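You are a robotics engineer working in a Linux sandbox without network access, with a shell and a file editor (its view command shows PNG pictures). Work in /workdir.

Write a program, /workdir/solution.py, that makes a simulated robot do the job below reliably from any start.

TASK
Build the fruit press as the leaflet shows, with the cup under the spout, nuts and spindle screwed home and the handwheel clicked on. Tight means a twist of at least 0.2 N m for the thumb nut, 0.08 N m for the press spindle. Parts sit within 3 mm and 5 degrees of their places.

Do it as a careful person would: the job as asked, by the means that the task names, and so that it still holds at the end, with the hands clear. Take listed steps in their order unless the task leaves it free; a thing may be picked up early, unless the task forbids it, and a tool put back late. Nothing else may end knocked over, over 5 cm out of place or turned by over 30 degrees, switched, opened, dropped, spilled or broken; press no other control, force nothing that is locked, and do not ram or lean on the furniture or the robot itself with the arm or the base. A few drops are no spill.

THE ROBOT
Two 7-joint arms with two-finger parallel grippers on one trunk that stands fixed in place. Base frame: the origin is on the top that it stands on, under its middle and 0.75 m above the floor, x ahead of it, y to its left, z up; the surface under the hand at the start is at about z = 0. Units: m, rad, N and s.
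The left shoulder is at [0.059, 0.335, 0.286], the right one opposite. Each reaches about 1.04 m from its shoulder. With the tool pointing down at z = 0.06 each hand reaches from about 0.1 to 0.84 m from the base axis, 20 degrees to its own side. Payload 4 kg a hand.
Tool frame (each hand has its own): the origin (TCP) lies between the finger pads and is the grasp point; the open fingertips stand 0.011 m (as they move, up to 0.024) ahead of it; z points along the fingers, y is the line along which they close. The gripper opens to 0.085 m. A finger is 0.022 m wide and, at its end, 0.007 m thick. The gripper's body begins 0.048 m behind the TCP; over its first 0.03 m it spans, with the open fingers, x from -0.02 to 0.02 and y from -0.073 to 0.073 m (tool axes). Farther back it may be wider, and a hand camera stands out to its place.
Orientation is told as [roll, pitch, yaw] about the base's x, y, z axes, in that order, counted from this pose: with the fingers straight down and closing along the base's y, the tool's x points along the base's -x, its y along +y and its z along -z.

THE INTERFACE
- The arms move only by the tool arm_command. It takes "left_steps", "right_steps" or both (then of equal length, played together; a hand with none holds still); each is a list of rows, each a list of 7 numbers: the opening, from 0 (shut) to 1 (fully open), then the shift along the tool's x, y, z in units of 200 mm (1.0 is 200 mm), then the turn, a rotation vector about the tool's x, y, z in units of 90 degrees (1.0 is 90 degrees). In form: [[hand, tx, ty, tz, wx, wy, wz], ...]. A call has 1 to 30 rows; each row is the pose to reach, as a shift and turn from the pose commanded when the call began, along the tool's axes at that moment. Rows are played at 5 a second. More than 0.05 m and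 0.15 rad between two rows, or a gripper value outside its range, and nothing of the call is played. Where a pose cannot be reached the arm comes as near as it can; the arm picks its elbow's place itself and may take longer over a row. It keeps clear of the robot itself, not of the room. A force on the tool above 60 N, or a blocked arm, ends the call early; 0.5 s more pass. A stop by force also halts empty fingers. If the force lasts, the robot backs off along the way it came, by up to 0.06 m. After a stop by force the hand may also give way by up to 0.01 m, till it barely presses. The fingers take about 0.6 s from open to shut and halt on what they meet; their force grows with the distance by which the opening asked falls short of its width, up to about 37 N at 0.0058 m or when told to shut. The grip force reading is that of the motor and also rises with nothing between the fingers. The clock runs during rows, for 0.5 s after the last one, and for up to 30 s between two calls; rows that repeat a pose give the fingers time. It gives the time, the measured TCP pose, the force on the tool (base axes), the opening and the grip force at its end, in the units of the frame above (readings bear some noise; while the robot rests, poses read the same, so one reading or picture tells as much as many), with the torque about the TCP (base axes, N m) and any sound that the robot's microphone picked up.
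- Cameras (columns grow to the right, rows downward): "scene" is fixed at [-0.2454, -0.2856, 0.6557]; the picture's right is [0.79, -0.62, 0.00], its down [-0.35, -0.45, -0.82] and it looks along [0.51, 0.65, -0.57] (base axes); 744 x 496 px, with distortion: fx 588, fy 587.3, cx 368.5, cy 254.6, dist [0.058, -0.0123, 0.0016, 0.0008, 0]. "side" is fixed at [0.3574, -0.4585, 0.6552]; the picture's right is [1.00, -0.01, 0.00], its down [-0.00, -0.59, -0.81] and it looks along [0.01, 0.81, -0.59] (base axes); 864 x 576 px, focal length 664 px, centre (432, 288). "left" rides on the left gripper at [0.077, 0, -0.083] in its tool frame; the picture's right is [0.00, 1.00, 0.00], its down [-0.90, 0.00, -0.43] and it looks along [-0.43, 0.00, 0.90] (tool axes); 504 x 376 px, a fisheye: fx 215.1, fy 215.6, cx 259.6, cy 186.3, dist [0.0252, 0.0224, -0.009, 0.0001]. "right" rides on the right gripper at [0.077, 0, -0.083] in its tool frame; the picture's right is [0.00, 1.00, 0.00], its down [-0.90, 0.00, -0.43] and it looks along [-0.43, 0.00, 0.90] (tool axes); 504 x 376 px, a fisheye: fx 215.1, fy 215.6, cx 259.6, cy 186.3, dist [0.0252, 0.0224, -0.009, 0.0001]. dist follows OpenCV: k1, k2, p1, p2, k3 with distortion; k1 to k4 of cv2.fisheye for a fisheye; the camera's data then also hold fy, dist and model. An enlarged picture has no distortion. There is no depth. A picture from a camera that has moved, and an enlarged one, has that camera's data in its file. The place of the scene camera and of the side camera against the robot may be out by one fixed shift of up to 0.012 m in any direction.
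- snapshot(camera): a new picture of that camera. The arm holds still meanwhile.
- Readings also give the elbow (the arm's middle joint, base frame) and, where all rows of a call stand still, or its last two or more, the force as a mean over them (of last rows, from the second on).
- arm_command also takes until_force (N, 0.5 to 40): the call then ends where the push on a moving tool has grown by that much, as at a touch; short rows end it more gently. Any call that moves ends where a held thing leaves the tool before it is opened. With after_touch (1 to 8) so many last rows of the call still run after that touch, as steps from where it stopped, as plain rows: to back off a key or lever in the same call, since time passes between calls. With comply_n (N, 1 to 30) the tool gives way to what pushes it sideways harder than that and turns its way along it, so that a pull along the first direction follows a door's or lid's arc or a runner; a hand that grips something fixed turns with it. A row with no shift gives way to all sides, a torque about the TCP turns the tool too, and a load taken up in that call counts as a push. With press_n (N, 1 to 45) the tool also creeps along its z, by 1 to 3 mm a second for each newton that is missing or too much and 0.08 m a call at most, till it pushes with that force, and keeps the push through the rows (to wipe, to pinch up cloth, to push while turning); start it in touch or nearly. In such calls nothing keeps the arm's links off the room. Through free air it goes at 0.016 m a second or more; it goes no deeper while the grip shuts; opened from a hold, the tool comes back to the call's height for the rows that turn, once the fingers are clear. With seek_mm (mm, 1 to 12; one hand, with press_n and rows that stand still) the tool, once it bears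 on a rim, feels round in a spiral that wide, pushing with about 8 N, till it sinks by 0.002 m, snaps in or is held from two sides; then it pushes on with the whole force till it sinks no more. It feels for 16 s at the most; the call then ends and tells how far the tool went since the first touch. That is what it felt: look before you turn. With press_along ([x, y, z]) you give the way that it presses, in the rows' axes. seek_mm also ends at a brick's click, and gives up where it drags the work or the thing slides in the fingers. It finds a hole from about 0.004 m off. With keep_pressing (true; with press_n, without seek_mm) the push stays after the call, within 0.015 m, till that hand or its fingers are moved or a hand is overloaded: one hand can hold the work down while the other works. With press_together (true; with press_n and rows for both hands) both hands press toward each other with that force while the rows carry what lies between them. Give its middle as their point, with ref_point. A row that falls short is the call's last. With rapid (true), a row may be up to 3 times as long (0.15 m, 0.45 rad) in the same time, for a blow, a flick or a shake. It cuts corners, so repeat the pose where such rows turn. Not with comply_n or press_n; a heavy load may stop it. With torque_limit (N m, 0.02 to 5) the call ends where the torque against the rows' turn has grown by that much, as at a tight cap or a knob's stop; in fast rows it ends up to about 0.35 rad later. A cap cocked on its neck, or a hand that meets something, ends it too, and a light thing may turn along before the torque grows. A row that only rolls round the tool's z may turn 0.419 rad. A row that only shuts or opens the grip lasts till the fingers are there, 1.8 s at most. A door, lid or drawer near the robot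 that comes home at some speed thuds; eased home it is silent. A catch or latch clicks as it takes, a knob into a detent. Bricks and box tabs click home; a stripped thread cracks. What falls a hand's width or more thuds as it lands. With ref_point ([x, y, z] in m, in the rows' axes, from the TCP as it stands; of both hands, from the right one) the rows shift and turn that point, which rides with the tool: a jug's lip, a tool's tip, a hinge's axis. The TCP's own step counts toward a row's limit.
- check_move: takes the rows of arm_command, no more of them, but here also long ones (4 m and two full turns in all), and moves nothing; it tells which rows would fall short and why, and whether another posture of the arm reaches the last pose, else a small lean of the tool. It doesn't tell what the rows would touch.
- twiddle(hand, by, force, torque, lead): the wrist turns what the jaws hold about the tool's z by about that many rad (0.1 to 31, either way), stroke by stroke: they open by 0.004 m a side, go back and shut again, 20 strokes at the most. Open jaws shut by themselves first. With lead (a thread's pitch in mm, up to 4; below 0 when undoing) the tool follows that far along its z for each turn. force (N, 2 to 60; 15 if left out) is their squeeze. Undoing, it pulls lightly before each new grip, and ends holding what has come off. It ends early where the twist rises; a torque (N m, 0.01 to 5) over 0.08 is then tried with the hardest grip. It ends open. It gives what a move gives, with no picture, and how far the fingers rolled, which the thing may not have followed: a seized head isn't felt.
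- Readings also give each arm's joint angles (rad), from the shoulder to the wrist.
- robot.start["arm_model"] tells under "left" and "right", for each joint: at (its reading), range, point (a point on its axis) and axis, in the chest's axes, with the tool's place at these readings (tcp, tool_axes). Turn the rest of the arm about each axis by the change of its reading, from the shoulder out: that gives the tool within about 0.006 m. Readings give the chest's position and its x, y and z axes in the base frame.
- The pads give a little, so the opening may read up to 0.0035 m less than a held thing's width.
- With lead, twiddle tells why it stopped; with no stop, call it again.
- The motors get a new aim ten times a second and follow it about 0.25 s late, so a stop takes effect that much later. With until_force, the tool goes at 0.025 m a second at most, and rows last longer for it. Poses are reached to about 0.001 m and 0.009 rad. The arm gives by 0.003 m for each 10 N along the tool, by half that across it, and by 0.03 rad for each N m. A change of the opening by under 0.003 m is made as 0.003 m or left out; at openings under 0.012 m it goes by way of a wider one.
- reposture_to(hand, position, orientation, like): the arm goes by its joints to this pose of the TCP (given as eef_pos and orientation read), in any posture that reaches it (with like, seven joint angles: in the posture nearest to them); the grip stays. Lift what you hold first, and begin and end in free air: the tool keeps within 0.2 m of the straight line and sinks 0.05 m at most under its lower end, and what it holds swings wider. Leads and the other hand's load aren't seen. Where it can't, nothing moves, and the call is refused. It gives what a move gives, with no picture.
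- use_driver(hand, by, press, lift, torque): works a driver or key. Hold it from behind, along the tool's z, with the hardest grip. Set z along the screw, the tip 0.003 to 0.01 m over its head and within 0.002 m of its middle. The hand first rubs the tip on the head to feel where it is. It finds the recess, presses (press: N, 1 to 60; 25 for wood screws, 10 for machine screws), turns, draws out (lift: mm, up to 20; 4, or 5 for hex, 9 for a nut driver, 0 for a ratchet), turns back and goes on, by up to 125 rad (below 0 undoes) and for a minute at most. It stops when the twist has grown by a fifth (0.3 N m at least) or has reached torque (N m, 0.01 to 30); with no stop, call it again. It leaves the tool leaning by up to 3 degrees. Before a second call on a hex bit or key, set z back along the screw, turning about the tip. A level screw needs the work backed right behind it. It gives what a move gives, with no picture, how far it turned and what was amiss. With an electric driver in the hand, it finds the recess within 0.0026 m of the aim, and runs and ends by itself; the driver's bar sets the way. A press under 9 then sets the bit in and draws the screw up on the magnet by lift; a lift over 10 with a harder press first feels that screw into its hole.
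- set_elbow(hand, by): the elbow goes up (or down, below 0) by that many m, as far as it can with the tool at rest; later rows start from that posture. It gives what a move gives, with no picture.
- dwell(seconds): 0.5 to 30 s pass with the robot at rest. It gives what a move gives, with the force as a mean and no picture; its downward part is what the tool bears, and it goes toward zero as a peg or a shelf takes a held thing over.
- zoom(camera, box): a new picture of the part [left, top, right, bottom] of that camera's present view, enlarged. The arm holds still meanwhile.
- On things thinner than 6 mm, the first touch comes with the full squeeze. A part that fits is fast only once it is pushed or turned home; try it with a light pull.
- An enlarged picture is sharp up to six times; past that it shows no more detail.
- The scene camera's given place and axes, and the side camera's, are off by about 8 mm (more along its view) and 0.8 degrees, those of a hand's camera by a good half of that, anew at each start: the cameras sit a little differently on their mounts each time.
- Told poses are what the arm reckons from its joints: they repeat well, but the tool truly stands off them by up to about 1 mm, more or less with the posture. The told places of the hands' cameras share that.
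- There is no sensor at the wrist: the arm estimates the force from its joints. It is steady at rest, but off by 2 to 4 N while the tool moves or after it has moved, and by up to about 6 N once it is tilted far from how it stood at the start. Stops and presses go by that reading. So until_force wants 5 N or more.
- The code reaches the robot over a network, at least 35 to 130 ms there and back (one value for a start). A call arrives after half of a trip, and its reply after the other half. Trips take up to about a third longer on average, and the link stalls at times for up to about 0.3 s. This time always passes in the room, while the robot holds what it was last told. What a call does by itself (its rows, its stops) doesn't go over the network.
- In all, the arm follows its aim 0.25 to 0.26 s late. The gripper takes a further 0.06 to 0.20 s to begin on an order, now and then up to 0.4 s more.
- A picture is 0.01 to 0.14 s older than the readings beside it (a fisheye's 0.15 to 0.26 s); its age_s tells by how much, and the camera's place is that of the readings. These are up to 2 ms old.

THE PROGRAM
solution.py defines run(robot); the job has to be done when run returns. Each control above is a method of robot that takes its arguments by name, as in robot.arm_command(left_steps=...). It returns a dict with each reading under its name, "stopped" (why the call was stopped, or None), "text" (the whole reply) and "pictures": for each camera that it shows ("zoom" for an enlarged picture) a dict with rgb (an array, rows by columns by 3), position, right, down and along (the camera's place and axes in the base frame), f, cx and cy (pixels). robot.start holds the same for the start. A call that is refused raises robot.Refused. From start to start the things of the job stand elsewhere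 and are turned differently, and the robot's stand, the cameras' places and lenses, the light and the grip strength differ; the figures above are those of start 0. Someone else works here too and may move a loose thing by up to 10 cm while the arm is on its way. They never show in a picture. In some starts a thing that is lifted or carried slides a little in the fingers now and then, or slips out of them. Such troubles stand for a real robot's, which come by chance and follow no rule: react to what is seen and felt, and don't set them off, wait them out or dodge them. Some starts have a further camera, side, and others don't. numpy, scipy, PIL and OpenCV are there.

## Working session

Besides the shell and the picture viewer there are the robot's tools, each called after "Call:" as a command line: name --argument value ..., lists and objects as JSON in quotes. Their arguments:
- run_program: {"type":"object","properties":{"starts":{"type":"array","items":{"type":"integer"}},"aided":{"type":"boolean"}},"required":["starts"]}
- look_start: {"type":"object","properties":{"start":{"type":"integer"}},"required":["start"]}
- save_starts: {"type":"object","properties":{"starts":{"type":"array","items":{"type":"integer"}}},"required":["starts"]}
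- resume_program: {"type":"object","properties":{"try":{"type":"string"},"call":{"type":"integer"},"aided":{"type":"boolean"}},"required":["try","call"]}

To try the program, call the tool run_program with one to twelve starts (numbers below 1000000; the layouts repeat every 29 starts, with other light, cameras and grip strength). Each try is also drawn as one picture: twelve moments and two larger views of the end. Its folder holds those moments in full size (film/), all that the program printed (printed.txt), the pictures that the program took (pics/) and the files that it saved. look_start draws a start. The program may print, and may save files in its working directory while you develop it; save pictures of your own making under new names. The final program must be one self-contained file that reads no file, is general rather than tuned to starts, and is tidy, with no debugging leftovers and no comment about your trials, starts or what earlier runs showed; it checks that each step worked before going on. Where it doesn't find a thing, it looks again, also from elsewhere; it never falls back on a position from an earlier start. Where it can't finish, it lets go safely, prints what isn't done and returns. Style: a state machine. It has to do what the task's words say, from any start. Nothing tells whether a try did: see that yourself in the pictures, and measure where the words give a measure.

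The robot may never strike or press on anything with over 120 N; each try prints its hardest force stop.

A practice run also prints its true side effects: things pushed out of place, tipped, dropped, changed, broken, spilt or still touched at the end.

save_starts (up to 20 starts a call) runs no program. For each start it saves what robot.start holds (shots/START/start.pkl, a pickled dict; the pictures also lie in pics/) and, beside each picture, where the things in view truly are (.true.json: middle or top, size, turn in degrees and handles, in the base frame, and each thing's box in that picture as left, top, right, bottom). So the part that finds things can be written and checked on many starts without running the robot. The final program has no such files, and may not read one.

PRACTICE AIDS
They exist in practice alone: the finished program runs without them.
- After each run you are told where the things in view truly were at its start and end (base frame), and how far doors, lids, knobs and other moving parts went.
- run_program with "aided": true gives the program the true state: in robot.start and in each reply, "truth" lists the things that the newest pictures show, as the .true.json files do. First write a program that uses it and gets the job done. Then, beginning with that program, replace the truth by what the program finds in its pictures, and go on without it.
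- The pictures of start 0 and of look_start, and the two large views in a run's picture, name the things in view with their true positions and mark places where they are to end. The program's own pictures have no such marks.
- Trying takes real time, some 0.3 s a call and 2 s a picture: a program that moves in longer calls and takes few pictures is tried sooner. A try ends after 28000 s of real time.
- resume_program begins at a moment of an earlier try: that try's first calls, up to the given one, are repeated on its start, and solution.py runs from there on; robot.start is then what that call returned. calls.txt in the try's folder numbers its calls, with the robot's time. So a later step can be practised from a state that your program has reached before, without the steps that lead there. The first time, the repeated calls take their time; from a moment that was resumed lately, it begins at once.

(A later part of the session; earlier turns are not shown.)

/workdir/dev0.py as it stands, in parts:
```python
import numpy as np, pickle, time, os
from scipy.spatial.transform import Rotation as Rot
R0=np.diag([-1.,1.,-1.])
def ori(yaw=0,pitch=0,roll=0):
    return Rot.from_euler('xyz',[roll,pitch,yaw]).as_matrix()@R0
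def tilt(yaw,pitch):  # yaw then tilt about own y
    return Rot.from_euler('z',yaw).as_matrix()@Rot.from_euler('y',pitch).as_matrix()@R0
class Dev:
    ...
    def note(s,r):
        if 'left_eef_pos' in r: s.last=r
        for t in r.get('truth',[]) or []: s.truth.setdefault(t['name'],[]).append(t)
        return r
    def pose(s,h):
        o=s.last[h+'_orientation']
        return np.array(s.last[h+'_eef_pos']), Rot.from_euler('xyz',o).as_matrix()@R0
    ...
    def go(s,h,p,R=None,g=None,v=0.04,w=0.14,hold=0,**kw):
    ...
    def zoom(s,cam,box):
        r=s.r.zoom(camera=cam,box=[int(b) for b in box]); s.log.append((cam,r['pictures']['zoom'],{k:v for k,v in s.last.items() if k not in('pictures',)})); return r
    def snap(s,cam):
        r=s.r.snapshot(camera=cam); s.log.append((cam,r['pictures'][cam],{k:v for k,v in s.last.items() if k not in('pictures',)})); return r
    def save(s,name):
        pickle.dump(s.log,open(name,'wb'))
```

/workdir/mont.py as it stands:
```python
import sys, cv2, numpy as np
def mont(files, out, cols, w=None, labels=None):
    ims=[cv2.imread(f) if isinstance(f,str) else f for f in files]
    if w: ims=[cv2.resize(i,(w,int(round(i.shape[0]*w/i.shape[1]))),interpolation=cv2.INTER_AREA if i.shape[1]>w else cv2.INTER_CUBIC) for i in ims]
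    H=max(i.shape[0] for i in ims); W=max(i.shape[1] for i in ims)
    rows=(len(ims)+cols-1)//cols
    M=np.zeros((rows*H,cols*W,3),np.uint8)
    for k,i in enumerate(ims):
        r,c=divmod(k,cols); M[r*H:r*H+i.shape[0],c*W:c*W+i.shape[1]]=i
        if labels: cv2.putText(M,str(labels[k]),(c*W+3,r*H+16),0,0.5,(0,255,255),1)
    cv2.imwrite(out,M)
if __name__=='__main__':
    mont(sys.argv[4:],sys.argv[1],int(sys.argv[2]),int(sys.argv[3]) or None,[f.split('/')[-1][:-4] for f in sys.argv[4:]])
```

```bash
cd /workdir; python3 - <<'EOF'
import pickle, numpy as np
from scipy.spatial.transform import Rotation as Rot
np.set_printoptions(precision=4,suppress=True,linewidth=150)
# zero-configuration geometry from the arm models of several starts
for h in ('left','right'):
  for i in (0,1,5,8):
    s=pickle.load(open(f'shots/{i}/start.pkl','rb')); m=s['arm_model'][h]
    P=np.array(m['point'])+s['chest position']; A=np.array(m['axis']); tcp=np.array(m['tcp'])+s['chest position']; T=np.array(m['tool_axes']).T
    for j in range(7):
        R=Rot.from_rotvec(-m['at'][j]*A[j]/np.linalg.norm(A[j])).as_matrix()
        for k in range(j+1,7): P[k]=P[j]+R@(P[k]-P[j]); A[k]=R@A[k]
        tcp=P[j]+R@(tcp-P[j]); T=R@T
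    print(h,i,'at',np.array(m['at']),np.array(s[h+'_joint angles'])-m['at'])
    if i in(0,5): print(P.T,'\n',A.T,'\n',tcp,'\n',T)
for i in range(20):
    s=pickle.load(open(f'shots/{i}/start.pkl','rb'))
    print(i,s['pictures']['scene']['position'],s['pictures']['scene']['f'],s['pictures']['side']['position'],s['pictures']['left']['f'],s['pictures']['left']['rgb'].shape,s['pictures']['right']['f'],s['pictures']['scene']['rgb'].shape)
print({k:v for k,v in s['pictures']['left'].items() if k!='rgb'}, s.keys())
EOF
python3 -c "
from mont import *
mont([f'shots/{i}/pics/000_side.png' for i in (1,3,9,12,18,19)],'tmp/m.png',3,560,(1,3,9,12,18,19))
"
```

```text
left 0 at [-0.2279  0.044   0.3032  1.6273 -0.0133  1.4724 -2.6093] [-0.0011  0.      0.0008 -0.0003 -0.0007  0.0006  0.0003]
[[0.0599 0.0599 0.0599 0.0599 0.0599 0.0599 0.0599]
 [0.3301 0.3354 0.3418 0.3355 0.3292 0.329  0.3288]
 [0.1576 0.2859 0.4963 0.7067 0.9152 1.0211 1.1886]] 
 [[ 0.      0.0001  0.0001  0.0001  0.0002  0.      0.0002]
 [ 0.      1.     -0.      1.      0.0001  1.      0.0001]
 [-1.      0.      1.     -0.      1.     -0.0001  1.    ]] 
 [0.0599 0.3288 1.3306] 
 [[-1.     -0.0001  0.0002]
 [ 0.0001 -1.      0.0001]
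 [ 0.0002  0.0001  1.    ]]
left 1 at [ 0.3405  0.3896 -0.3431  1.283   0.129   1.4903  2.4716] [-0.0005 -0.0006 -0.0009  0.      0.      0.0007 -0.0006]
left 5 at [ 0.3119  0.1485 -0.3649  1.5331  0.0531  1.4673  2.4566] [ 0.0001 -0.0005 -0.     -0.0011 -0.0011  0.0007 -0.0006]
[[0.0601 0.0601 0.0601 0.0601 0.0601 0.0601 0.0601]
 [0.3299 0.3352 0.3416 0.3353 0.3289 0.3287 0.3285]
 [0.1575 0.2858 0.4962 0.7066 0.915  1.021  1.1885]] 
 [[ 0.     -0.0001  0.     -0.0001  0.0001 -0.      0.0001]
 [ 0.      1.      0.      1.     -0.      1.      0.    ]
 [-1.      0.      1.      0.      1.      0.      1.    ]] 
 [0.0602 0.3285 1.3305] 
 [[-1.      0.0001  0.0001]
 [-0.0001 -1.      0.    ]
 [ 0.0001  0.0001  1.    ]]
left 8 at [ 0.0225  0.3325  0.7363  1.3619 -0.221   1.5291 -2.4468] [ 0.0005  0.0005  0.0007 -0.0009 -0.001  -0.0001 -0.0002]
right 0 at [ 0.8187  0.6646 -0.0003  0.9365  0.      1.5399  2.3227] [ 0.0003  0.0004  0.0003  0.0005  0.     -0.0009  0.0003]
[[ 0.0599  0.0599  0.0599  0.0599  0.0599  0.0599  0.0599]
 [-0.3299 -0.3353 -0.3417 -0.3352 -0.3289 -0.3288 -0.3286]
 [ 0.1576  0.2859  0.4963  0.7067  0.9151  1.021   1.1885]] 
 [[ 0.     -0.0001 -0.0001  0.0001 -0.      0.0002 -0.0001]
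 [ 0.      1.      0.0001  1.      0.0001  1.      0.    ]
 [ 1.      0.     -1.      0.0001 -1.      0.0001 -1.    ]] 
 [ 0.06   -0.3286  1.3305] 
 [[-1.     -0.0002  0.0001]
 [ 0.0002 -1.     -0.    ]
 [ 0.0001 -0.      1.    ]]
right 1 at [ 0.6946  0.496   1.1641  1.5514 -0.4613  1.3977 -2.636 ] [ 0.0004 -0.     -0.0001  0.0006  0.0003  0.0003  0.001 ]
right 5 at [-0.6013  0.5925 -1.2498  1.5813  0.5685  1.3858  2.4349] [ 0.0013  0.0005 -0.0002 -0.0003  0.0005  0.0002  0.0001]
[[ 0.0601  0.0601  0.0601  0.06    0.06    0.06    0.06  ]
 [-0.3301 -0.3354 -0.3418 -0.3354 -0.329  -0.3289 -0.3286]
 [ 0.1575  0.2858  0.4962  0.7065  0.915   1.0209  1.1884]] 
 [[ 0.     -0.0001 -0.0001 -0.     -0.      0.     -0.0001]
 [ 0.      1.      0.      1.      0.      1.      0.    ]
 [ 1.      0.     -1.      0.     -1.      0.0001 -1.    ]] 
 [ 0.06   -0.3286  1.3304] 
 [[-1.     -0.      0.0001]
 [ 0.     -1.     -0.    ]
 [ 0.0001 -0.      1.    ]]
right 8 at [ 0.7084  0.3164 -0.0775  1.461   0.025   1.3654  2.3543] [ 0.0006 -0.0004  0.0005 -0.     -0.001  -0.0004 -0.0003]
0 [-0.2454 -0.2856  0.6557] 588.0 [ 0.3574 -0.4585  0.6552] 215.1 (376, 504, 3) 215.1 (496, 744, 3)
1 [ 0.4257 -0.7614  0.7374] 528.4 [-0.553  -1.4663  0.5782] 215.1 (376, 504, 3) 215.1 (496, 744, 3)
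2 [-0.1359 -0.3654  0.9339] 668.4 [-0.4619 -0.6999  1.5206] 215.1 (376, 504, 3) 215.1 (496, 744, 3)
3 [ 0.541  -0.5097  0.9746] 581.4 [-0.0522 -0.2029  1.1464] 215.1 (376, 504, 3) 215.1 (496, 744, 3)
4 [-0.1211 -0.4487  0.9148] 668.4 [ 0.431  -1.044   1.4786] 215.1 (376, 504, 3) 215.1 (496, 744, 3)
5 [-0.111  -0.4933  0.9282] 668.4 [ 0.6    -0.5071  0.9261] 215.1 (376, 504, 3) 215.1 (496, 744, 3)
6 [ 0.3834 -0.995   0.8222] 668.4 [-0.8605 -1.3445  1.2936] 215.1 (376, 504, 3) 215.1 (496, 744, 3)
7 [-0.1804 -0.3917  0.9283] 647.2 [ 0.5246 -0.7092  0.7016] 215.1 (376, 504, 3) 215.1 (496, 744, 3)
8 [-0.1234 -0.1722  0.9007] 552.7 [ 0.2899 -0.5445  0.6638] 215.1 (376, 504, 3) 215.1 (496, 744, 3)
9 [ 0.3931 -1.1067  0.8293] 668.4 [-0.0449 -0.0663  1.0812] 215.1 (376, 504, 3) 215.1 (496, 744, 3)
10 [ 0.2286 -0.6571  0.8273] 667.0 [-0.1142 -0.1299  1.4042] 215.1 (376, 504, 3) 215.1 (496, 744, 3)
11 [-0.0027 -0.1356  0.8785] 655.1 [-0.5127 -0.2996  1.4977] 215.1 (376, 504, 3) 215.1 (496, 744, 3)
12 [-0.1477 -0.4747  0.8706] 619.7 [-0.1164 -1.1146  1.3869] 215.1 (376, 504, 3) 215.1 (496, 744, 3)
13 [-0.0902 -0.3432  0.9316] 587.9 [ 0.3912 -0.9036  0.9634] 215.1 (376, 504, 3) 215.1 (496, 744, 3)
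14 [ 0.2781 -0.7168  0.6429] 564.9 [ 0.0081 -0.1417  1.0295] 215.1 (376, 504, 3) 215.1 (496, 744, 3)
15 [ 0.3406 -0.6234  0.7843] 629.7 [0.0649 0.3632 1.0556] 215.1 (376, 504, 3) 215.1 (496, 744, 3)
16 [-0.1661 -0.5146  0.8151] 668.4 [ 0.3187 -0.9878  0.9816] 215.1 (376, 504, 3) 215.1 (496, 744, 3)
17 [-0.1333 -0.5098  0.8929] 668.4 [ 0.4324 -1.1071  0.8125] 215.1 (376, 504, 3) 215.1 (496, 744, 3)
18 [-0.0536 -0.1106  0.8696] 639.9 [-0.4399 -0.7524  1.1471] 215.1 (376, 504, 3) 215.1 (496, 744, 3)
19 [ 0.2937 -0.4848  0.7343] 602.5 [-0.5087 -0.7611  1.3522] 215.1 (376, 504, 3) 215.1 (496, 744, 3)
{'position': array([0.3764, 0.514 , 0.4439]), 'right': array([-0.0011,  1.    ,  0.0004]), 'down': array([0.9027, 0.0009, 0.4301]), 'along': array([ 0.4301,  0.0009, -0.9027]), 'f': 215.1, 'cx': 259.6, 'cy': 186.3, 'fy': 215.6, 'dist': array([ 0.0252,  0.0224, -0.009 ,  0.0001]), 'model': 'fisheye', 'age_s': 0.214} dict_keys(['stopped', 'text', 'time_s', 'left_eef_pos', 'left_orientation', 'left_force', 'left_wrist_torque', 'left_finger_gap', 'left_finger_force', 'left_joint angles', 'left_elbow', 'right_eef_pos', 'right_orientation', 'right_force', 'right_wrist_torque', 'right_finger_gap', 'right_finger_force', 'right_joint angles', 'right_elbow', 'chest position', 'chest axes', 'pictures', 'arm_model'])
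```

View /workdir/tmp/m.png

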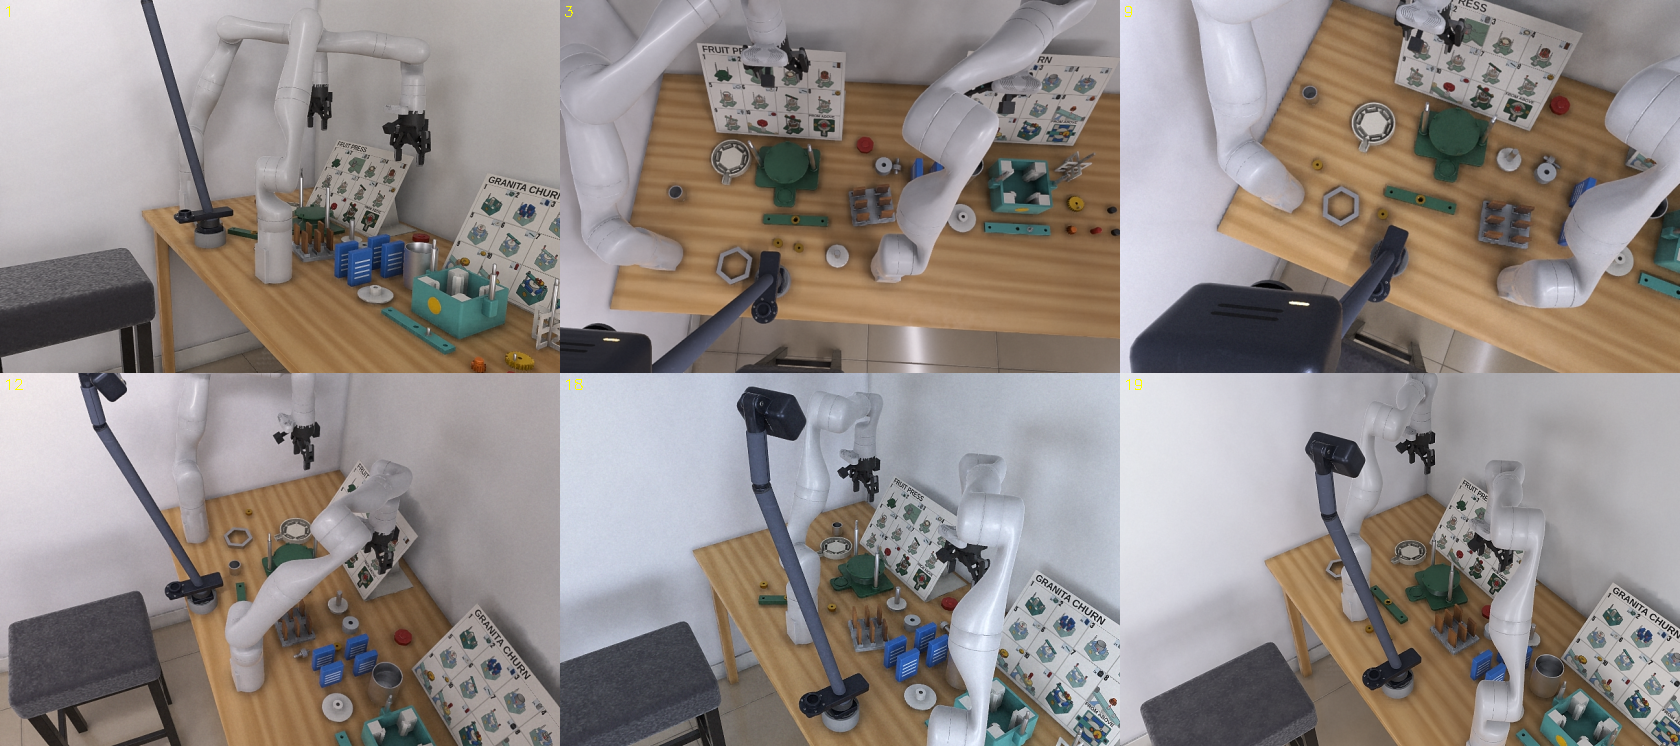

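```bash
cd /workdir; cat > dev1.py <<'EOF'
def Rz(a): c,s=np.cos(a),np.sin(a); return np.array([[c,-s,0],[s,c,0],[0,0,1.]])
def Ry(a): c,s=np.cos(a),np.sin(a); return np.array([[c,0,s],[0,1.,0],[-s,0,c]])
def wrap(a): return (a+np.pi)%(2*np.pi)-np.pi
SG={'left':np.array([-1,1,1,1,1,1,1.]),'right':np.array([1,1,-1,1,-1,1,-1.])}
SH={'left':np.array([0.06,0.33,0.2858]),'right':np.array([0.06,-0.33,0.2858])}
L1,L2,L3=0.4208,0.3144,0.3095
LIM=np.array([3.054,2.199,3.054,2.531,3.054,2.042,3.054])
def ik(h,p,R,psi=0.):
    W=np.array(p)-L3*R[:,2]-SH[h]; d=np.linalg.norm(W)
    c=(d*d-L1*L1-L2*L2)/(2*L1*L2)
    if abs(c)>1: return None
    t4=np.arccos(c); a=np.arctan2(L2*np.sin(t4),L1+L2*c)
    az=np.arctan2(W[1],W[0]); pol=np.arccos(W[2]/d)
    A=Rot.from_rotvec(psi*W/d).as_matrix()@Rz(az)@Ry(pol-a)
    t1,t2,t3=np.arctan2(A[1,2],A[0,2]),np.arccos(np.clip(A[2,2],-1,1)),np.arctan2(A[2,1],-A[2,0])
    if abs(wrap(t3))>np.pi/2 : t1,t2,t3=wrap(t1+np.pi),-t2,wrap(t3+np.pi)
    B=(A@Ry(t4)).T@R@Rz(np.pi)
    t5,t6,t7=np.arctan2(B[1,2],B[0,2]),np.arccos(np.clip(B[2,2],-1,1)),np.arctan2(B[2,1],-B[2,0])
    return np.array([t1,t2,t3,t4,t5,t6,t7])*SG[h]
def fk(h,q):
    t=np.array(q)*SG[h]; A=Rz(t[0])@Ry(t[1])@Rz(t[2]); E=SH[h]+L1*A[:,2]; A=A@Ry(t[3]); W=E+L2*A[:,2]
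    R=A@Rz(t[4])@Ry(t[5])@Rz(t[6]+np.pi); return W+L3*R[:,2],R
def rep(d,h,p,R,psi=0.,q=None):
    if q is None: q=ik(h,p,R,psi)
    o=Rot.from_matrix(R@R0).as_euler('xyz'); t=time.time(); t0=d.last['time_s']
    try: r=d.note(d.r.reposture_to(hand=h,position=[float(x) for x in p],orientation=[float(x) for x in o],like=[float(x) for x in q]))
    except d.r.Refused as e: print('REFUSED',h,np.round(p,3),np.round(q,2),e); return None
    pp,RR=d.pose(h)
    print('rep',h,np.round(p,3),'err',np.round((pp-p)*1000,1),'q',np.round(q,2),'dq',np.round(r[h+'_joint angles']-q,2),r['stopped'],'%.1fs real %.1fs sim'%(time.time()-t,r['time_s']-t0))
    return r
def park(d,h):
    q=np.array([0,-0.15,0,0.7,0,1.3,0.]); rep(d,h,*fk(h,q),q=q)
def campose(pt,dist,R):
    along=R@np.array([-0.43,0,0.903]); return np.array(pt)-dist*along-R@np.array([0.077,0,-0.083])
EOF
cat > ex2.py <<'EOF'
def run(robot):
    d=Dev(robot)
    rep(d,'right',[0.36,-0.20,0.36],ori(-np.pi/2))
    R=tilt(np.pi/2,(np.pi/2+0.445))
    rep(d,'left',[0.36,0.15,0.40],ori(np.pi/2))
    rep(d,'left',[0.38,0.1,0.42],tilt(np.pi/2,0.8))
    R=tilt(np.pi/2,np.pi/2+0.445)
    R=tilt(np.pi/2,1.6)
    print(R@np.array([-0.43,0,0.903]))
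    r=rep(d,'left',campose([0.36,-0.20,0.44],0.36,R),R)
    for yaw,gs in ((-np.pi/2,(1,0.6,0.33,0.1)),(-np.pi,(0.1,)),(np.pi/2,(0.33,))):
        rep(d,'right',[0.36,-0.20,0.36],ori(yaw))
        for g in gs:
            d.go('right',[0.36,-0.20,0.36],ori(yaw),g=g,hold=4)
            d.zoom('left',[260-70,186-70,260+70,186+70])
            d.zoom('right',[260-130,186-50,260+130,376])
    park(d,'left'); park(d,'right')
    d.snap('side')
    d.save('ex2.pkl')
EOF
cat dev0.py dev1.py > /tmp/t.py; cat >> /tmp/t.py <<'EOF'
for R in (tilt(np.pi/2,1.6),tilt(-np.pi/2,-1.12),tilt(np.pi/2,1.12)):
  print(R@np.array([-0.43,0,0.903]), campose([0.36,-0.20,0.44],0.36,R))
  for psi in (-1,-0.5,0,0.5,1): print(ik('left',campose([0.36,-0.20,0.44],0.36,R),R,psi))
EOF
python3 /tmp/t.py
```

```text
[-2.03208729e-16 -9.15170758e-01 -4.03449481e-01] [0.36       0.0442485  0.51069821]
[ 1.99423861 -0.76681799  1.39999724  2.12285355 -1.17713556  0.70269888
  2.05292305]
[-1.14393259  0.40722583 -1.3894001   2.12285355 -1.40632004  1.16863701
  2.2169136 ]
[-0.07855976  0.14065226  0.          2.12285355 -1.54307848  1.64989157
  2.26345483]
[ 0.98681308  0.40722583  1.3894001   2.12285355 -1.67868964  2.13291676
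  2.24323942]
[-2.15135812 -0.76681799 -1.39999724  2.12285355 -1.92314786  2.60479862
  2.08666746]
[ 2.22074392e-16 -1.00013415e+00 -6.37805885e-03] [0.36       0.05179241 0.47544219]
[ 1.9536012  -0.66237045  1.19133847  1.8804413  -0.33821786  0.80049896
 -2.01921808]
[ 1.75994369 -0.33719534  1.39022847  1.8804413  -0.8396804   1.05753382
 -1.54906156]
[-1.24498674e-03  1.70143661e-03  0.00000000e+00  1.88044130e+00
 -1.13871069e+00  1.43800593e+00 -1.28834852e+00]
[-1.76243366 -0.33719534 -1.39022847  1.8804413  -1.34078745  1.8668133
 -1.14186998]
[-1.95609117 -0.66237045 -1.19133847  1.8804413  -1.51792118  2.31512746
 -1.06894957]
[-1.38877187e-16 -6.25447247e-01 -7.80464439e-01] [ 0.36       -0.01599978  0.61549782]
[ 2.20307104 -0.53947423  1.12938573  1.44032731 -0.16057572  0.98987475
  0.71470616]
[ 1.96873649 -0.27601544  1.32933384  1.44032731 -0.68542981  1.14506549
  1.1028983 ]
[ 0.22105646 -0.00916759  0.          1.44032731 -1.08926447  1.43558893
  1.34703137]
[-1.52662356 -0.27601544 -1.32933384  1.44032731 -1.41954427  1.79021951
  1.4625004 ]
[-1.76095812 -0.53947423 -1.12938573  1.44032731 -1.75765155  2.16289767
  1.45532083]
```

```bash
cd /workdir; cat > ex2.py <<'EOF'
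def run(robot):
    d=Dev(robot)
    rep(d,'right',[0.36,-0.20,0.36],ori(-np.pi/2))
    rep(d,'left',[0.38,0.15,0.42],ori(-np.pi/2))
    R=tilt(-np.pi/2,-1.12)
    r=rep(d,'left',campose([0.36,-0.20,0.45],0.38,R),R)
    for yaw,gs in ((-np.pi/2,(1,0.6,0.33,0.1)),(-np.pi,(0.1,)),(np.pi/2,(0.33,))):
        rep(d,'right',[0.36,-0.20,0.36],ori(yaw))
        for g in gs:
            d.go('right',[0.36,-0.20,0.36],ori(yaw),g=g,hold=4)
            d.zoom('left',[260-70,186-70,260+70,186+70])
            d.zoom('right',[260-130,186-50,260+130,376])
    park(d,'left'); park(d,'right')
    d.snap('side')
    d.save('ex2.pkl')
EOF
cat dev0.py dev1.py ex2.py > solution.py; sed -i 's/^import numpy as np, pickle/import numpy as np, pickle/' solution.py
```

```text
(no output)
```

Call:
run_program --starts '[5]' --aided true

```text
start 5: the program ran to its end; ended at 56 s after 27 calls; force stops 0; side effects: none; picture: runs/006_start5/film.png
truly, at the start (base frame, m): press stand middle [0.407, 0.072, 0.101], turned -87.0 degrees; juice cup middle [0.194, 0.294, 0.02], turned -131.0 degrees; juice pan middle [0.447, 0.364, 0.012], turned 140.0 degrees; oak stave middle [0.262, -0.158, 0.047], turned -95.0 degrees; oak stave middle [0.256, -0.23, 0.047], turned -95.0 degrees; oak stave middle [0.302, -0.162, 0.047], turned -95.0 degrees; oak stave middle [0.296, -0.233, 0.047], turned -95.0 degrees; oak stave middle [0.342, -0.165, 0.047], turned -95.0 degrees; oak stave middle [0.336, -0.237, 0.047], turned -95.0 degrees; basket hoop middle [0.158, 0.15, 0.008], turned -81.0 degrees; press plunger middle [0.447, -0.131, 0.039], turned -91.0 degrees; press yoke middle [0.154, -0.106, 0.01], turned -109.0 degrees; thumb nut middle [0.164, 0.04, 0.008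], turned -141.0 degrees; thumb nut middle [0.269, 0.036, 0.008], turned 114.0 degrees; press spindle middle [0.493, -0.244, 0.014], turned -35.0 degrees; handwheel middle [0.56, -0.362, 0.009], turned 116.0 degrees
truly, at the end (base frame, m): press stand middle [0.407, 0.072, 0.101], turned -87.0 degrees; juice cup middle [0.194, 0.294, 0.02], turned -131.0 degrees; juice pan middle [0.447, 0.364, 0.012], turned 140.0 degrees; oak stave middle [0.262, -0.158, 0.047], turned -95.0 degrees; oak stave middle [0.256, -0.23, 0.047], turned -95.0 degrees; oak stave middle [0.302, -0.162, 0.047], turned -95.0 degrees; oak stave middle [0.296, -0.233, 0.047], turned -95.0 degrees; oak stave middle [0.342, -0.165, 0.047], turned -95.0 degrees; oak stave middle [0.336, -0.237, 0.047], turned -95.0 degrees; basket hoop middle [0.158, 0.15, 0.008], turned -81.0 degrees; press plunger middle [0.447, -0.131, 0.039], turned -91.0 degrees; press yoke middle [0.154, -0.106, 0.01], turned -109.0 degrees; thumb nut middle [0.164, 0.04, 0.008], turned -141.0 degrees; thumb nut middle [0.269, 0.036, 0.008], turned 114.0 degrees; press spindle middle [0.493, -0.244, 0.014], turned -35.0 degrees; handwheel middle [0.56, -0.362, 0.009], turned 116.0 degrees
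rep right [ 0.36 -0.2   0.36] err [-0.4 -0.1  0.4] q [ 0.41  0.03 -0.    1.65 -0.    1.45  1.16] dq [-0.1  0.  -0.1 -0.   0.  -0.   0. ] None 1.3s real 4.5s sim
rep left [0.38 0.15 0.42] err [-0.3  0.  -0.3] q [ 0.51  0.13  0.    1.36  0.    1.65 -2.08] dq [ 0.06 -0.    0.07  0.   -0.01 -0.    0.02] None 3.9s real 13.8s sim
rep left [0.36  0.072 0.486] err [ 0.   0.9 -0.5] q [-0.07 -0.    0.    1.85 -1.12  1.51 -1.29] dq [ 0.26 -0.01  0.27  0.01  0.    0.    0.  ] None 1.5s real 4.0s sim
rep right [ 0.36 -0.2   0.36] err [-0.4 -0.1  0.4] q [ 0.41  0.03 -0.    1.65 -0.    1.45  1.16] dq [-0.1  0.  -0.1 -0.   0.  -0.   0. ] None 0.3s real 1.0s sim
go right [ 0.36 -0.2   0.36] err [0.1 0.1 0. ] [-0.004  0.    -0.005] F [-0.3, -0.3, -0.7] gap 0.0851 None [] 0.6s q [0.305, 0.04, -0.106, 1.649, 0.007, 1.456, 1.154]
go right [ 0.36 -0.2   0.36] err [0.1 0.1 0. ] [-0.004  0.    -0.005] F [-0.4, -0.4, -0.6] gap 0.0511 None [] 0.5s q [0.305, 0.04, -0.106, 1.649, 0.007, 1.456, 1.154]
go right [ 0.36 -0.2   0.36] err [ 0.1 -0.1 -0.2] [0.005 0.002 0.004] F [-1.8, -0.4, 0.1] gap 0.0283 None [] 1.9s q [0.3, 0.038, -0.103, 1.651, -0.002, 1.452, 1.173]
go right [ 0.36 -0.2   0.36] err [ 0.1 -0.1 -0.2] [0.005 0.002 0.004] F [-1.7, -0.2, 0.2] gap 0.0084 None [] 0.4s q [0.3, 0.038, -0.103, 1.651, -0.002, 1.452, 1.173]
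rep right [ 0.36 -0.2   0.36] err [ 0.   0.  -0.2] q [ 0.41  0.03 -0.    1.65 -0.    1.45 -0.41] dq [-0.08  0.   -0.08 -0.   -0.   -0.    0.01] None 1.4s real 5.5s sim
go right [ 0.36 -0.2   0.36] err [ 0.  -0.4 -0.1] [-0.005  0.    -0.004] F [-1.5, 0.1, 1.4] gap 0.0084 None [] 0.7s q [0.333, 0.038, -0.079, 1.651, 0.007, 1.454, -0.415]
rep right [ 0.36 -0.2   0.36] err [-0.3 -0.4  0. ] q [ 0.41  0.03 -0.    1.65 -0.    1.45 -1.98] dq [-0.05  0.   -0.05 -0.    0.    0.    0.  ] None 1.6s real 5.5s sim
go right [ 0.36 -0.2   0.36] err [0.3 0.4 0. ] [-0.     0.001  0.005] F [-0.1, -1.5, 0.2] gap 0.0283 None [] 0.7s q [0.36, 0.04, -0.047, 1.648, 0.002, 1.456, -1.972]
rep left [0.459 0.33  0.885] err [ 0.6 -0.2  0.1] q [ 0.   -0.15  0.    0.7   0.    1.3   0.  ] dq [ 0.01  0.    0.01 -0.01  0.    0.01  0.  ] None 1.5s real 4.7s sim
rep right [ 0.459 -0.33   0.885] err [-0.4  0.5  0.1] q [ 0.   -0.15  0.    0.7   0.    1.3   0.  ] dq [ 0.06 -0.    0.04  0.01  0.03 -0.   -0.01] None 2.2s real 6.5s sim
```

```bash
cd /workdir; ls runs/006_start5/pics/*zoom.png | tr '\n' ' '; python3 - <<'EOF'
import pickle,cv2,numpy as np
from mont import mont
L=pickle.load(open('runs/006_start5/ex2.pkl','rb'))
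ims=[]
for k,(cam,p,rd) in enumerate(L[:-1]):
    im=np.ascontiguousarray(p['rgb'][...,::-1]); 
    im=(255*(im/255.)**0.6).astype(np.uint8)
    if cam=='left':
        tcp=np.array(rd['right_eef_pos'])
        def pr(X):
            d=X-p['position']; return (int(p['cx']+p['f']*(d@p['right'])/(d@p['along'])),int(p['cy']+p['f']*(d@p['down'])/(d@p['along'])))
        for dz in np.arange(-0.02,0.241,0.02):
            cv2.line(im,pr(tcp+[-0.1,0,dz]),pr(tcp+[0.1,0,dz]),(0,0,255) if abs(dz)<1e-6 else (0,200,255),1) if 0 else None
            for dx in np.arange(-0.1,0.101,0.02):
                cv2.circle(im,pr(tcp+[dx,0,dz]),1,(0,0,255) if abs(dz)<1e-6 or abs(dx)<1e-6 else (0,255,255),-1)
        ims.append(im)
mont(ims,'tmp/m.png',3)
EOF
```

```text
runs/006_start5/pics/008_zoom.png runs/006_start5/pics/009_zoom.png runs/006_start5/pics/011_zoom.png runs/006_start5/pics/012_zoom.png runs/006_start5/pics/015_zoom.png runs/006_start5/pics/016_zoom.png runs/006_start5/pics/018_zoom.png runs/006_start5/pics/019_zoom.png runs/006_start5/pics/023_zoom.png runs/006_start5/pics/024_zoom.png runs/006_start5/pics/028_zoom.png runs/006_start5/pics/029_zoom.png 
```

View /workdir/tmp/m.png

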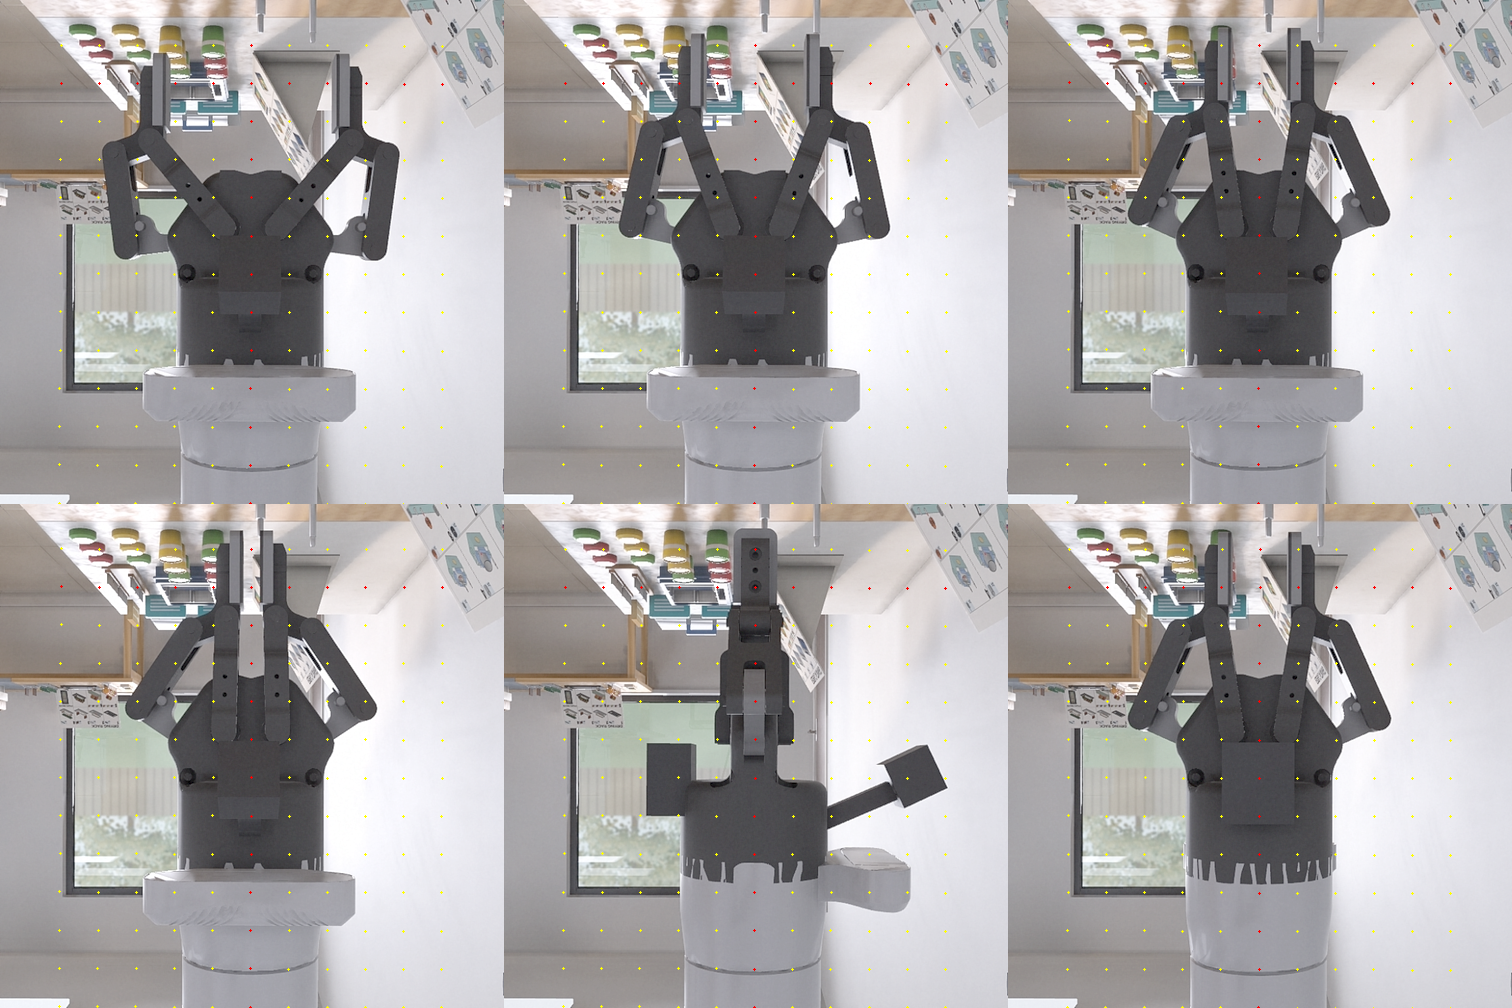

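```bash
cd /workdir; cat >> dev1.py <<'EOF'
def fish(d,h,X):
    p,R=d.pose(h); c=R.T@(np.array(X)-p)-[0.077,0,-0.083]
    x,y,z=c[...,1],-0.9027*c[...,0]-0.4302*c[...,2],-0.4302*c[...,0]+0.9027*c[...,2]
    r=np.hypot(x,y)+1e-9; t=np.arctan2(r,z); td=t*(1+0.0252*t**2+0.0224*t**4-0.009*t**6)
    return np.array([259.6+215.1*td*x/r,186.3+215.6*td*y/r])
def zoom_on(d,h,X,half,tag=None):
    p,R=d.pose(h); dist=np.linalg.norm(np.array(X)-p-R@[0.077,0,-0.083]); u=fish(d,h,X); k=max(215*np.arctan(half/dist),38)
    r=d.zoom(h,[max(u[0]-k,0),max(u[1]-k,0),min(u[0]+k,504),min(u[1]+k,376)]); d.log[-1][1]['tag']=tag; return r
def bestq(h,p,R):
    best=None
    for psi in (0,.2,-.2,.4,-.4):
        q=ik(h,p,R,psi)
        if q is not None and (LIM-abs(q)).min()>0.08: return q
EOF
cat > ex3.py <<'EOF'
def run(robot):
    d=Dev(robot)
    T={t['name']:np.array(t['centre']) for t in robot.start['truth']}
    def look(h,tag,pt,half,views,zmin=0.3,more=()):
        for yaw,pitch,dist in views:
            R=tilt(yaw,pitch); p=campose(pt,dist,R)
            while p[2]<zmin: dist+=0.01; p=campose(pt,dist,R)
            q=bestq(h,p,R)
            if q is None or (p-L3*R[:,2])[0]>0.62 or (p-L3*R[:,2])[1]>0.43: print('skip',tag,yaw,pitch); continue
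            if rep(d,h,p,R,q=q) is None: continue
            d.note(robot.dwell(seconds=0.5))
            zoom_on(d,h,pt,half,tag)
            for t2,p2,h2 in more: zoom_on(d,h,p2,h2,t2)
    S=np.array([0.40,0.072,0.05])
    V=[(0.7,0,.38),(1.57,0,.38),(1.57,-0.45,.4),(2.5,0.2,.4),(3.14,0.44,.4),(-2.3,0.1,.4),(-1.57,0,.45),(-1.57,-0.45,.4),(-0.7,0,.38),(-0.5,-0.5,0.4)]
    park(d,'right')
    rep(d,'left',[0.38,0.15,0.42],ori(0.7))
    look('left','stand',S,0.15,V)
    P=np.array([0.44,0.37,0.012])
    look('left','pan',P,0.085,[(-0.9,-0.3,.3),(-1.57,0.44,.3),(3.0,0.3,.3),(1.57,0,.3),(1.2,-0.5,.3),(0.5,0,.3)],0.27)
    park(d,'left')
    rep(d,'right',[0.38,-0.1,0.42],ori(0.))
    look('right','stand',S,0.15,[(0,0,.38),(0,-0.5,.4),(-0.8,0,.38),(-1.57,0,.4),(-2.5,0.2,.4),(3.14,0.44,.4),(2.2,0,.4),(1.57,-0.6,.4)],more=[('postR',[0.412,-0.01,0.185],0.03)])
    look('right','rack',[0.3,-0.2,0.05],0.09,[(1.57,0.44,.3),(2.6,0,.3),(3.14,-0.4,.3),(-1.57,-0.3,.3),(-0.6,0.3,.3)],0.25)
    look('right','spindle',T['press spindle'],0.04,[(-0.6,0,.3),(-1.57,0.44,.3),(-2.6,0.2,.3),(1.57,0,.3),(0.9,-0.4,.3)],0.25,more=[('holder',[0.435,-0.235,0.02],0.04),('plunger',T['press plunger'],0.06),('wheel',T['handwheel'],0.04)])
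    look('right','yoke',T['press yoke'],0.11,[(2.0,0.3,.3),(3.14,-0.2,.3),(-1.57,0,.3),(-1.57,0.44,.3)],0.25,more=[('bush',T['press yoke'],0.03)])
    look('right','hoop',T['basket hoop'],0.07,[(-1.57,0,.3),(-2.6,0,.3),(3.14,-0.4,.3),(2.0,0.44,.3)],0.22,more=[('cup',T['juice cup'],0.04),('nut',[0.269,0.036,0.008],0.03)])
    d.save('ex3.pkl')
EOF
cat dev0.py dev1.py ex3.py > solution.py
```

```text
(no output)
```

Call:
run_program --starts '[5]' --aided true

```text
start 5: the program ran to its end; ended at 224 s after 152 calls; force stops 0; side effects: none; picture: runs/007_start5/film.png
truly, at the start (base frame, m): press stand middle [0.407, 0.072, 0.101], turned -87.0 degrees; juice cup middle [0.194, 0.294, 0.02], turned -131.0 degrees; juice pan middle [0.447, 0.364, 0.012], turned 140.0 degrees; oak stave middle [0.262, -0.158, 0.047], turned -95.0 degrees; oak stave middle [0.256, -0.23, 0.047], turned -95.0 degrees; oak stave middle [0.302, -0.162, 0.047], turned -95.0 degrees; oak stave middle [0.296, -0.233, 0.047], turned -95.0 degrees; oak stave middle [0.342, -0.165, 0.047], turned -95.0 degrees; oak stave middle [0.336, -0.237, 0.047], turned -95.0 degrees; basket hoop middle [0.158, 0.15, 0.008], turned -81.0 degrees; press plunger middle [0.447, -0.131, 0.039], turned -91.0 degrees; press yoke middle [0.154, -0.106, 0.01], turned -109.0 degrees; thumb nut middle [0.164, 0.04, 0.008], turned -141.0 degrees; thumb nut middle [0.269, 0.036, 0.008], turned 114.0 degrees; press spindle middle [0.493, -0.244, 0.014], turned -35.0 degrees; handwheel middle [0.56, -0.362, 0.009], turned 116.0 degrees
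truly, at the end (base frame, m): press stand middle [0.407, 0.072, 0.101], turned -87.0 degrees; juice cup middle [0.194, 0.294, 0.02], turned -131.0 degrees; juice pan middle [0.447, 0.364, 0.012], turned 140.0 degrees; oak stave middle [0.262, -0.158, 0.047], turned -95.0 degrees; oak stave middle [0.256, -0.23, 0.047], turned -95.0 degrees; oak stave middle [0.302, -0.162, 0.047], turned -95.0 degrees; oak stave middle [0.296, -0.233, 0.047], turned -95.0 degrees; oak stave middle [0.342, -0.165, 0.047], turned -95.0 degrees; oak stave middle [0.336, -0.237, 0.047], turned -95.0 degrees; basket hoop middle [0.158, 0.15, 0.008], turned -81.0 degrees; press plunger middle [0.447, -0.131, 0.039], turned -91.0 degrees; press yoke middle [0.154, -0.106, 0.01], turned -109.0 degrees; thumb nut middle [0.164, 0.04, 0.008], turned -141.0 degrees; thumb nut middle [0.269, 0.036, 0.008], turned 114.0 degrees; press spindle middle [0.493, -0.244, 0.014], turned -35.0 degrees; handwheel middle [0.56, -0.362, 0.009], turned 116.0 degrees
s sim
rep right [ 0.3   -0.061  0.251] err [-0.1 -0.1  0.4] q [ 0.98  0.36 -0.    1.65  0.17  1.39  0.54] dq [-0.01  0.   -0.01 -0.    0.01  0.   -0.  ] None 0.9s real 3.1s sim
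rep right [ 0.304 -0.202  0.255] err [0.1 0.8 0.4] q [ 0.23  0.13 -0.    1.95 -0.23  1.28  2.4 ] dq [-0.03  0.   -0.03 -0.    0.    0.   -0.01] None 1.6s real 6.2s sim
rep right [ 0.429 -0.2    0.256] err [ 0.3 -0.4 -0.2] q [ 0.34  0.25 -0.    1.74 -0.    1.15  2.2 ] dq [-0.04  0.   -0.04 -0.    0.    0.   -0.  ] None 0.4s real 1.6s sim
rep right [ 0.493 -0.277  0.256] err [ 0.1  0.1 -0.4] q [-0.18  0.39 -0.    1.64 -0.46  1.23  1.93] dq [ 0.   -0.    0.01  0.   -0.   -0.    0.  ] None 0.6s real 2.5s sim
rep right [ 0.515 -0.231  0.257] err [-0.1  0.  -0.2] q [ 0.17  0.29 -0.    1.7  -0.09  0.97  0.42] dq [ 0.02  0.    0.03 -0.   -0.01  0.01  0.01] None 1.3s real 5.5s sim
rep right [ 0.493 -0.322  0.256] err [-0.5 -0.   0.3] q [ 0.02  0.34 -0.    1.61 -0.    1.19 -1.59] dq [ 0.02 -0.    0.03  0.   -0.01 -0.    0.01] None 1.7s real 7.0s sim
rep right [ 0.357 -0.415  0.253] err [-0.3 -0.4 -0.2] q [-0.68  0.05 -0.    2.09 -0.46  1.06 -1.32] dq [ 0.08 -0.    0.09  0.   -0.01  0.01  0.02] None 0.8s real 3.0s sim
rep right [ 0.155 -0.107  0.254] err [-0.1 -0.3 -0.1] q [ 1.39  0.09 -0.    2.    0.18  1.31 -2.6 ] dq [-0.04  0.   -0.04 -0.    0.01  0.   -0.01] None 1.7s real 6.3s sim
rep right [ 0.296 -0.106  0.256] err [-0.3  0.4 -0.4] q [ 0.64  0.22 -0.    1.81 -0.13  1.28 -0.6 ] dq [ 0.02  0.    0.02 -0.   -0.    0.    0.  ] None 1.8s real 6.8s sim
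rep right [ 0.154 -0.028  0.252] err [-0.6  0.3  0. ] q [ 1.27  0.09 -0.    1.96 -0.    1.1   0.3 ] dq [-0.08  0.   -0.08 -0.    0.01  0.   -0.  ] None 1.0s real 3.5s sim
rep right [ 0.154 -0.139  0.252] err [ 0.4 -0.  -0.2] q [ 0.56 -0.42 -0.    2.44 -0.47  0.93  1.26] dq [ 0.02 -0.    0.02  0.    0.01 -0.    0.  ] None 1.1s real 3.7s sim
rep right [0.158 0.215 0.223] err [-0.   0.6 -0.2] q [ 1.39  0.64 -0.    1.22 -0.    1.28  0.18] dq [-0.02  0.   -0.02 -0.    0.01  0.   -0.01] None 1.3s real 4.1s sim
rep right [0.214 0.183 0.223] err [-0.   0.2  0. ] q [ 1.28  0.6  -0.    1.29 -0.    1.25 -0.74] dq [-0.01 -0.   -0.01  0.    0.   -0.   -0.  ] None 0.9s real 3.8s sim
rep right [0.346 0.15  0.221] err [0.2 0.1 0.8] q [ 0.87  0.86 -0.    0.88 -0.3   1.66 -0.86] dq [ 0.   -0.    0.01 -0.   -0.01  0.    0.01] None 0.5s real 2.3s sim
REFUSED right [0.144 0.18  0.22 ] [ 1.52  0.87 -0.    0.89  0.2   1.78 -2.66] it found no way there; nothing moved
```

```bash
cd /workdir; grep -v '^rep' runs/007_start5/printed.txt | cut -c1-250; grep '^rep' runs/007_start5/printed.txt | grep -v ' None ' | cut -c1-300; python3 - <<'EOF'
import pickle,cv2,numpy as np
from mont import mont
L=pickle.load(open('runs/007_start5/ex3.pkl','rb'))
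print(len(L))
mont([np.ascontiguousarray(p['rgb'][...,::-1]) for c,p,r in L],'tmp/m.png',11,150,[f"{k} {p['tag']}" for k,(c,p,r) in enumerate(L)])
EOF
```

```text
skip stand 1.57 -0.45
skip stand -1.57 -0.45
skip pan -0.9 -0.3
REFUSED right [0.144 0.18  0.22 ] [ 1.52  0.87 -0.    0.89  0.2   1.78 -2.66] it found no way there; nothing moved
rep left [0.146 0.211 0.301] err [-24.6 -30.4   0.9] q [ 2.32 -0.62  0.    2.37  0.48  1.53  1.27] dq [-0.27  0.22  0.28 -0.19 -0.18 -0.12 -1.14] stopped (left hand): the arm was blocked (forearm on something outside); the commanded pose is now the measured one 2.4s real 9.0s sim
71
```

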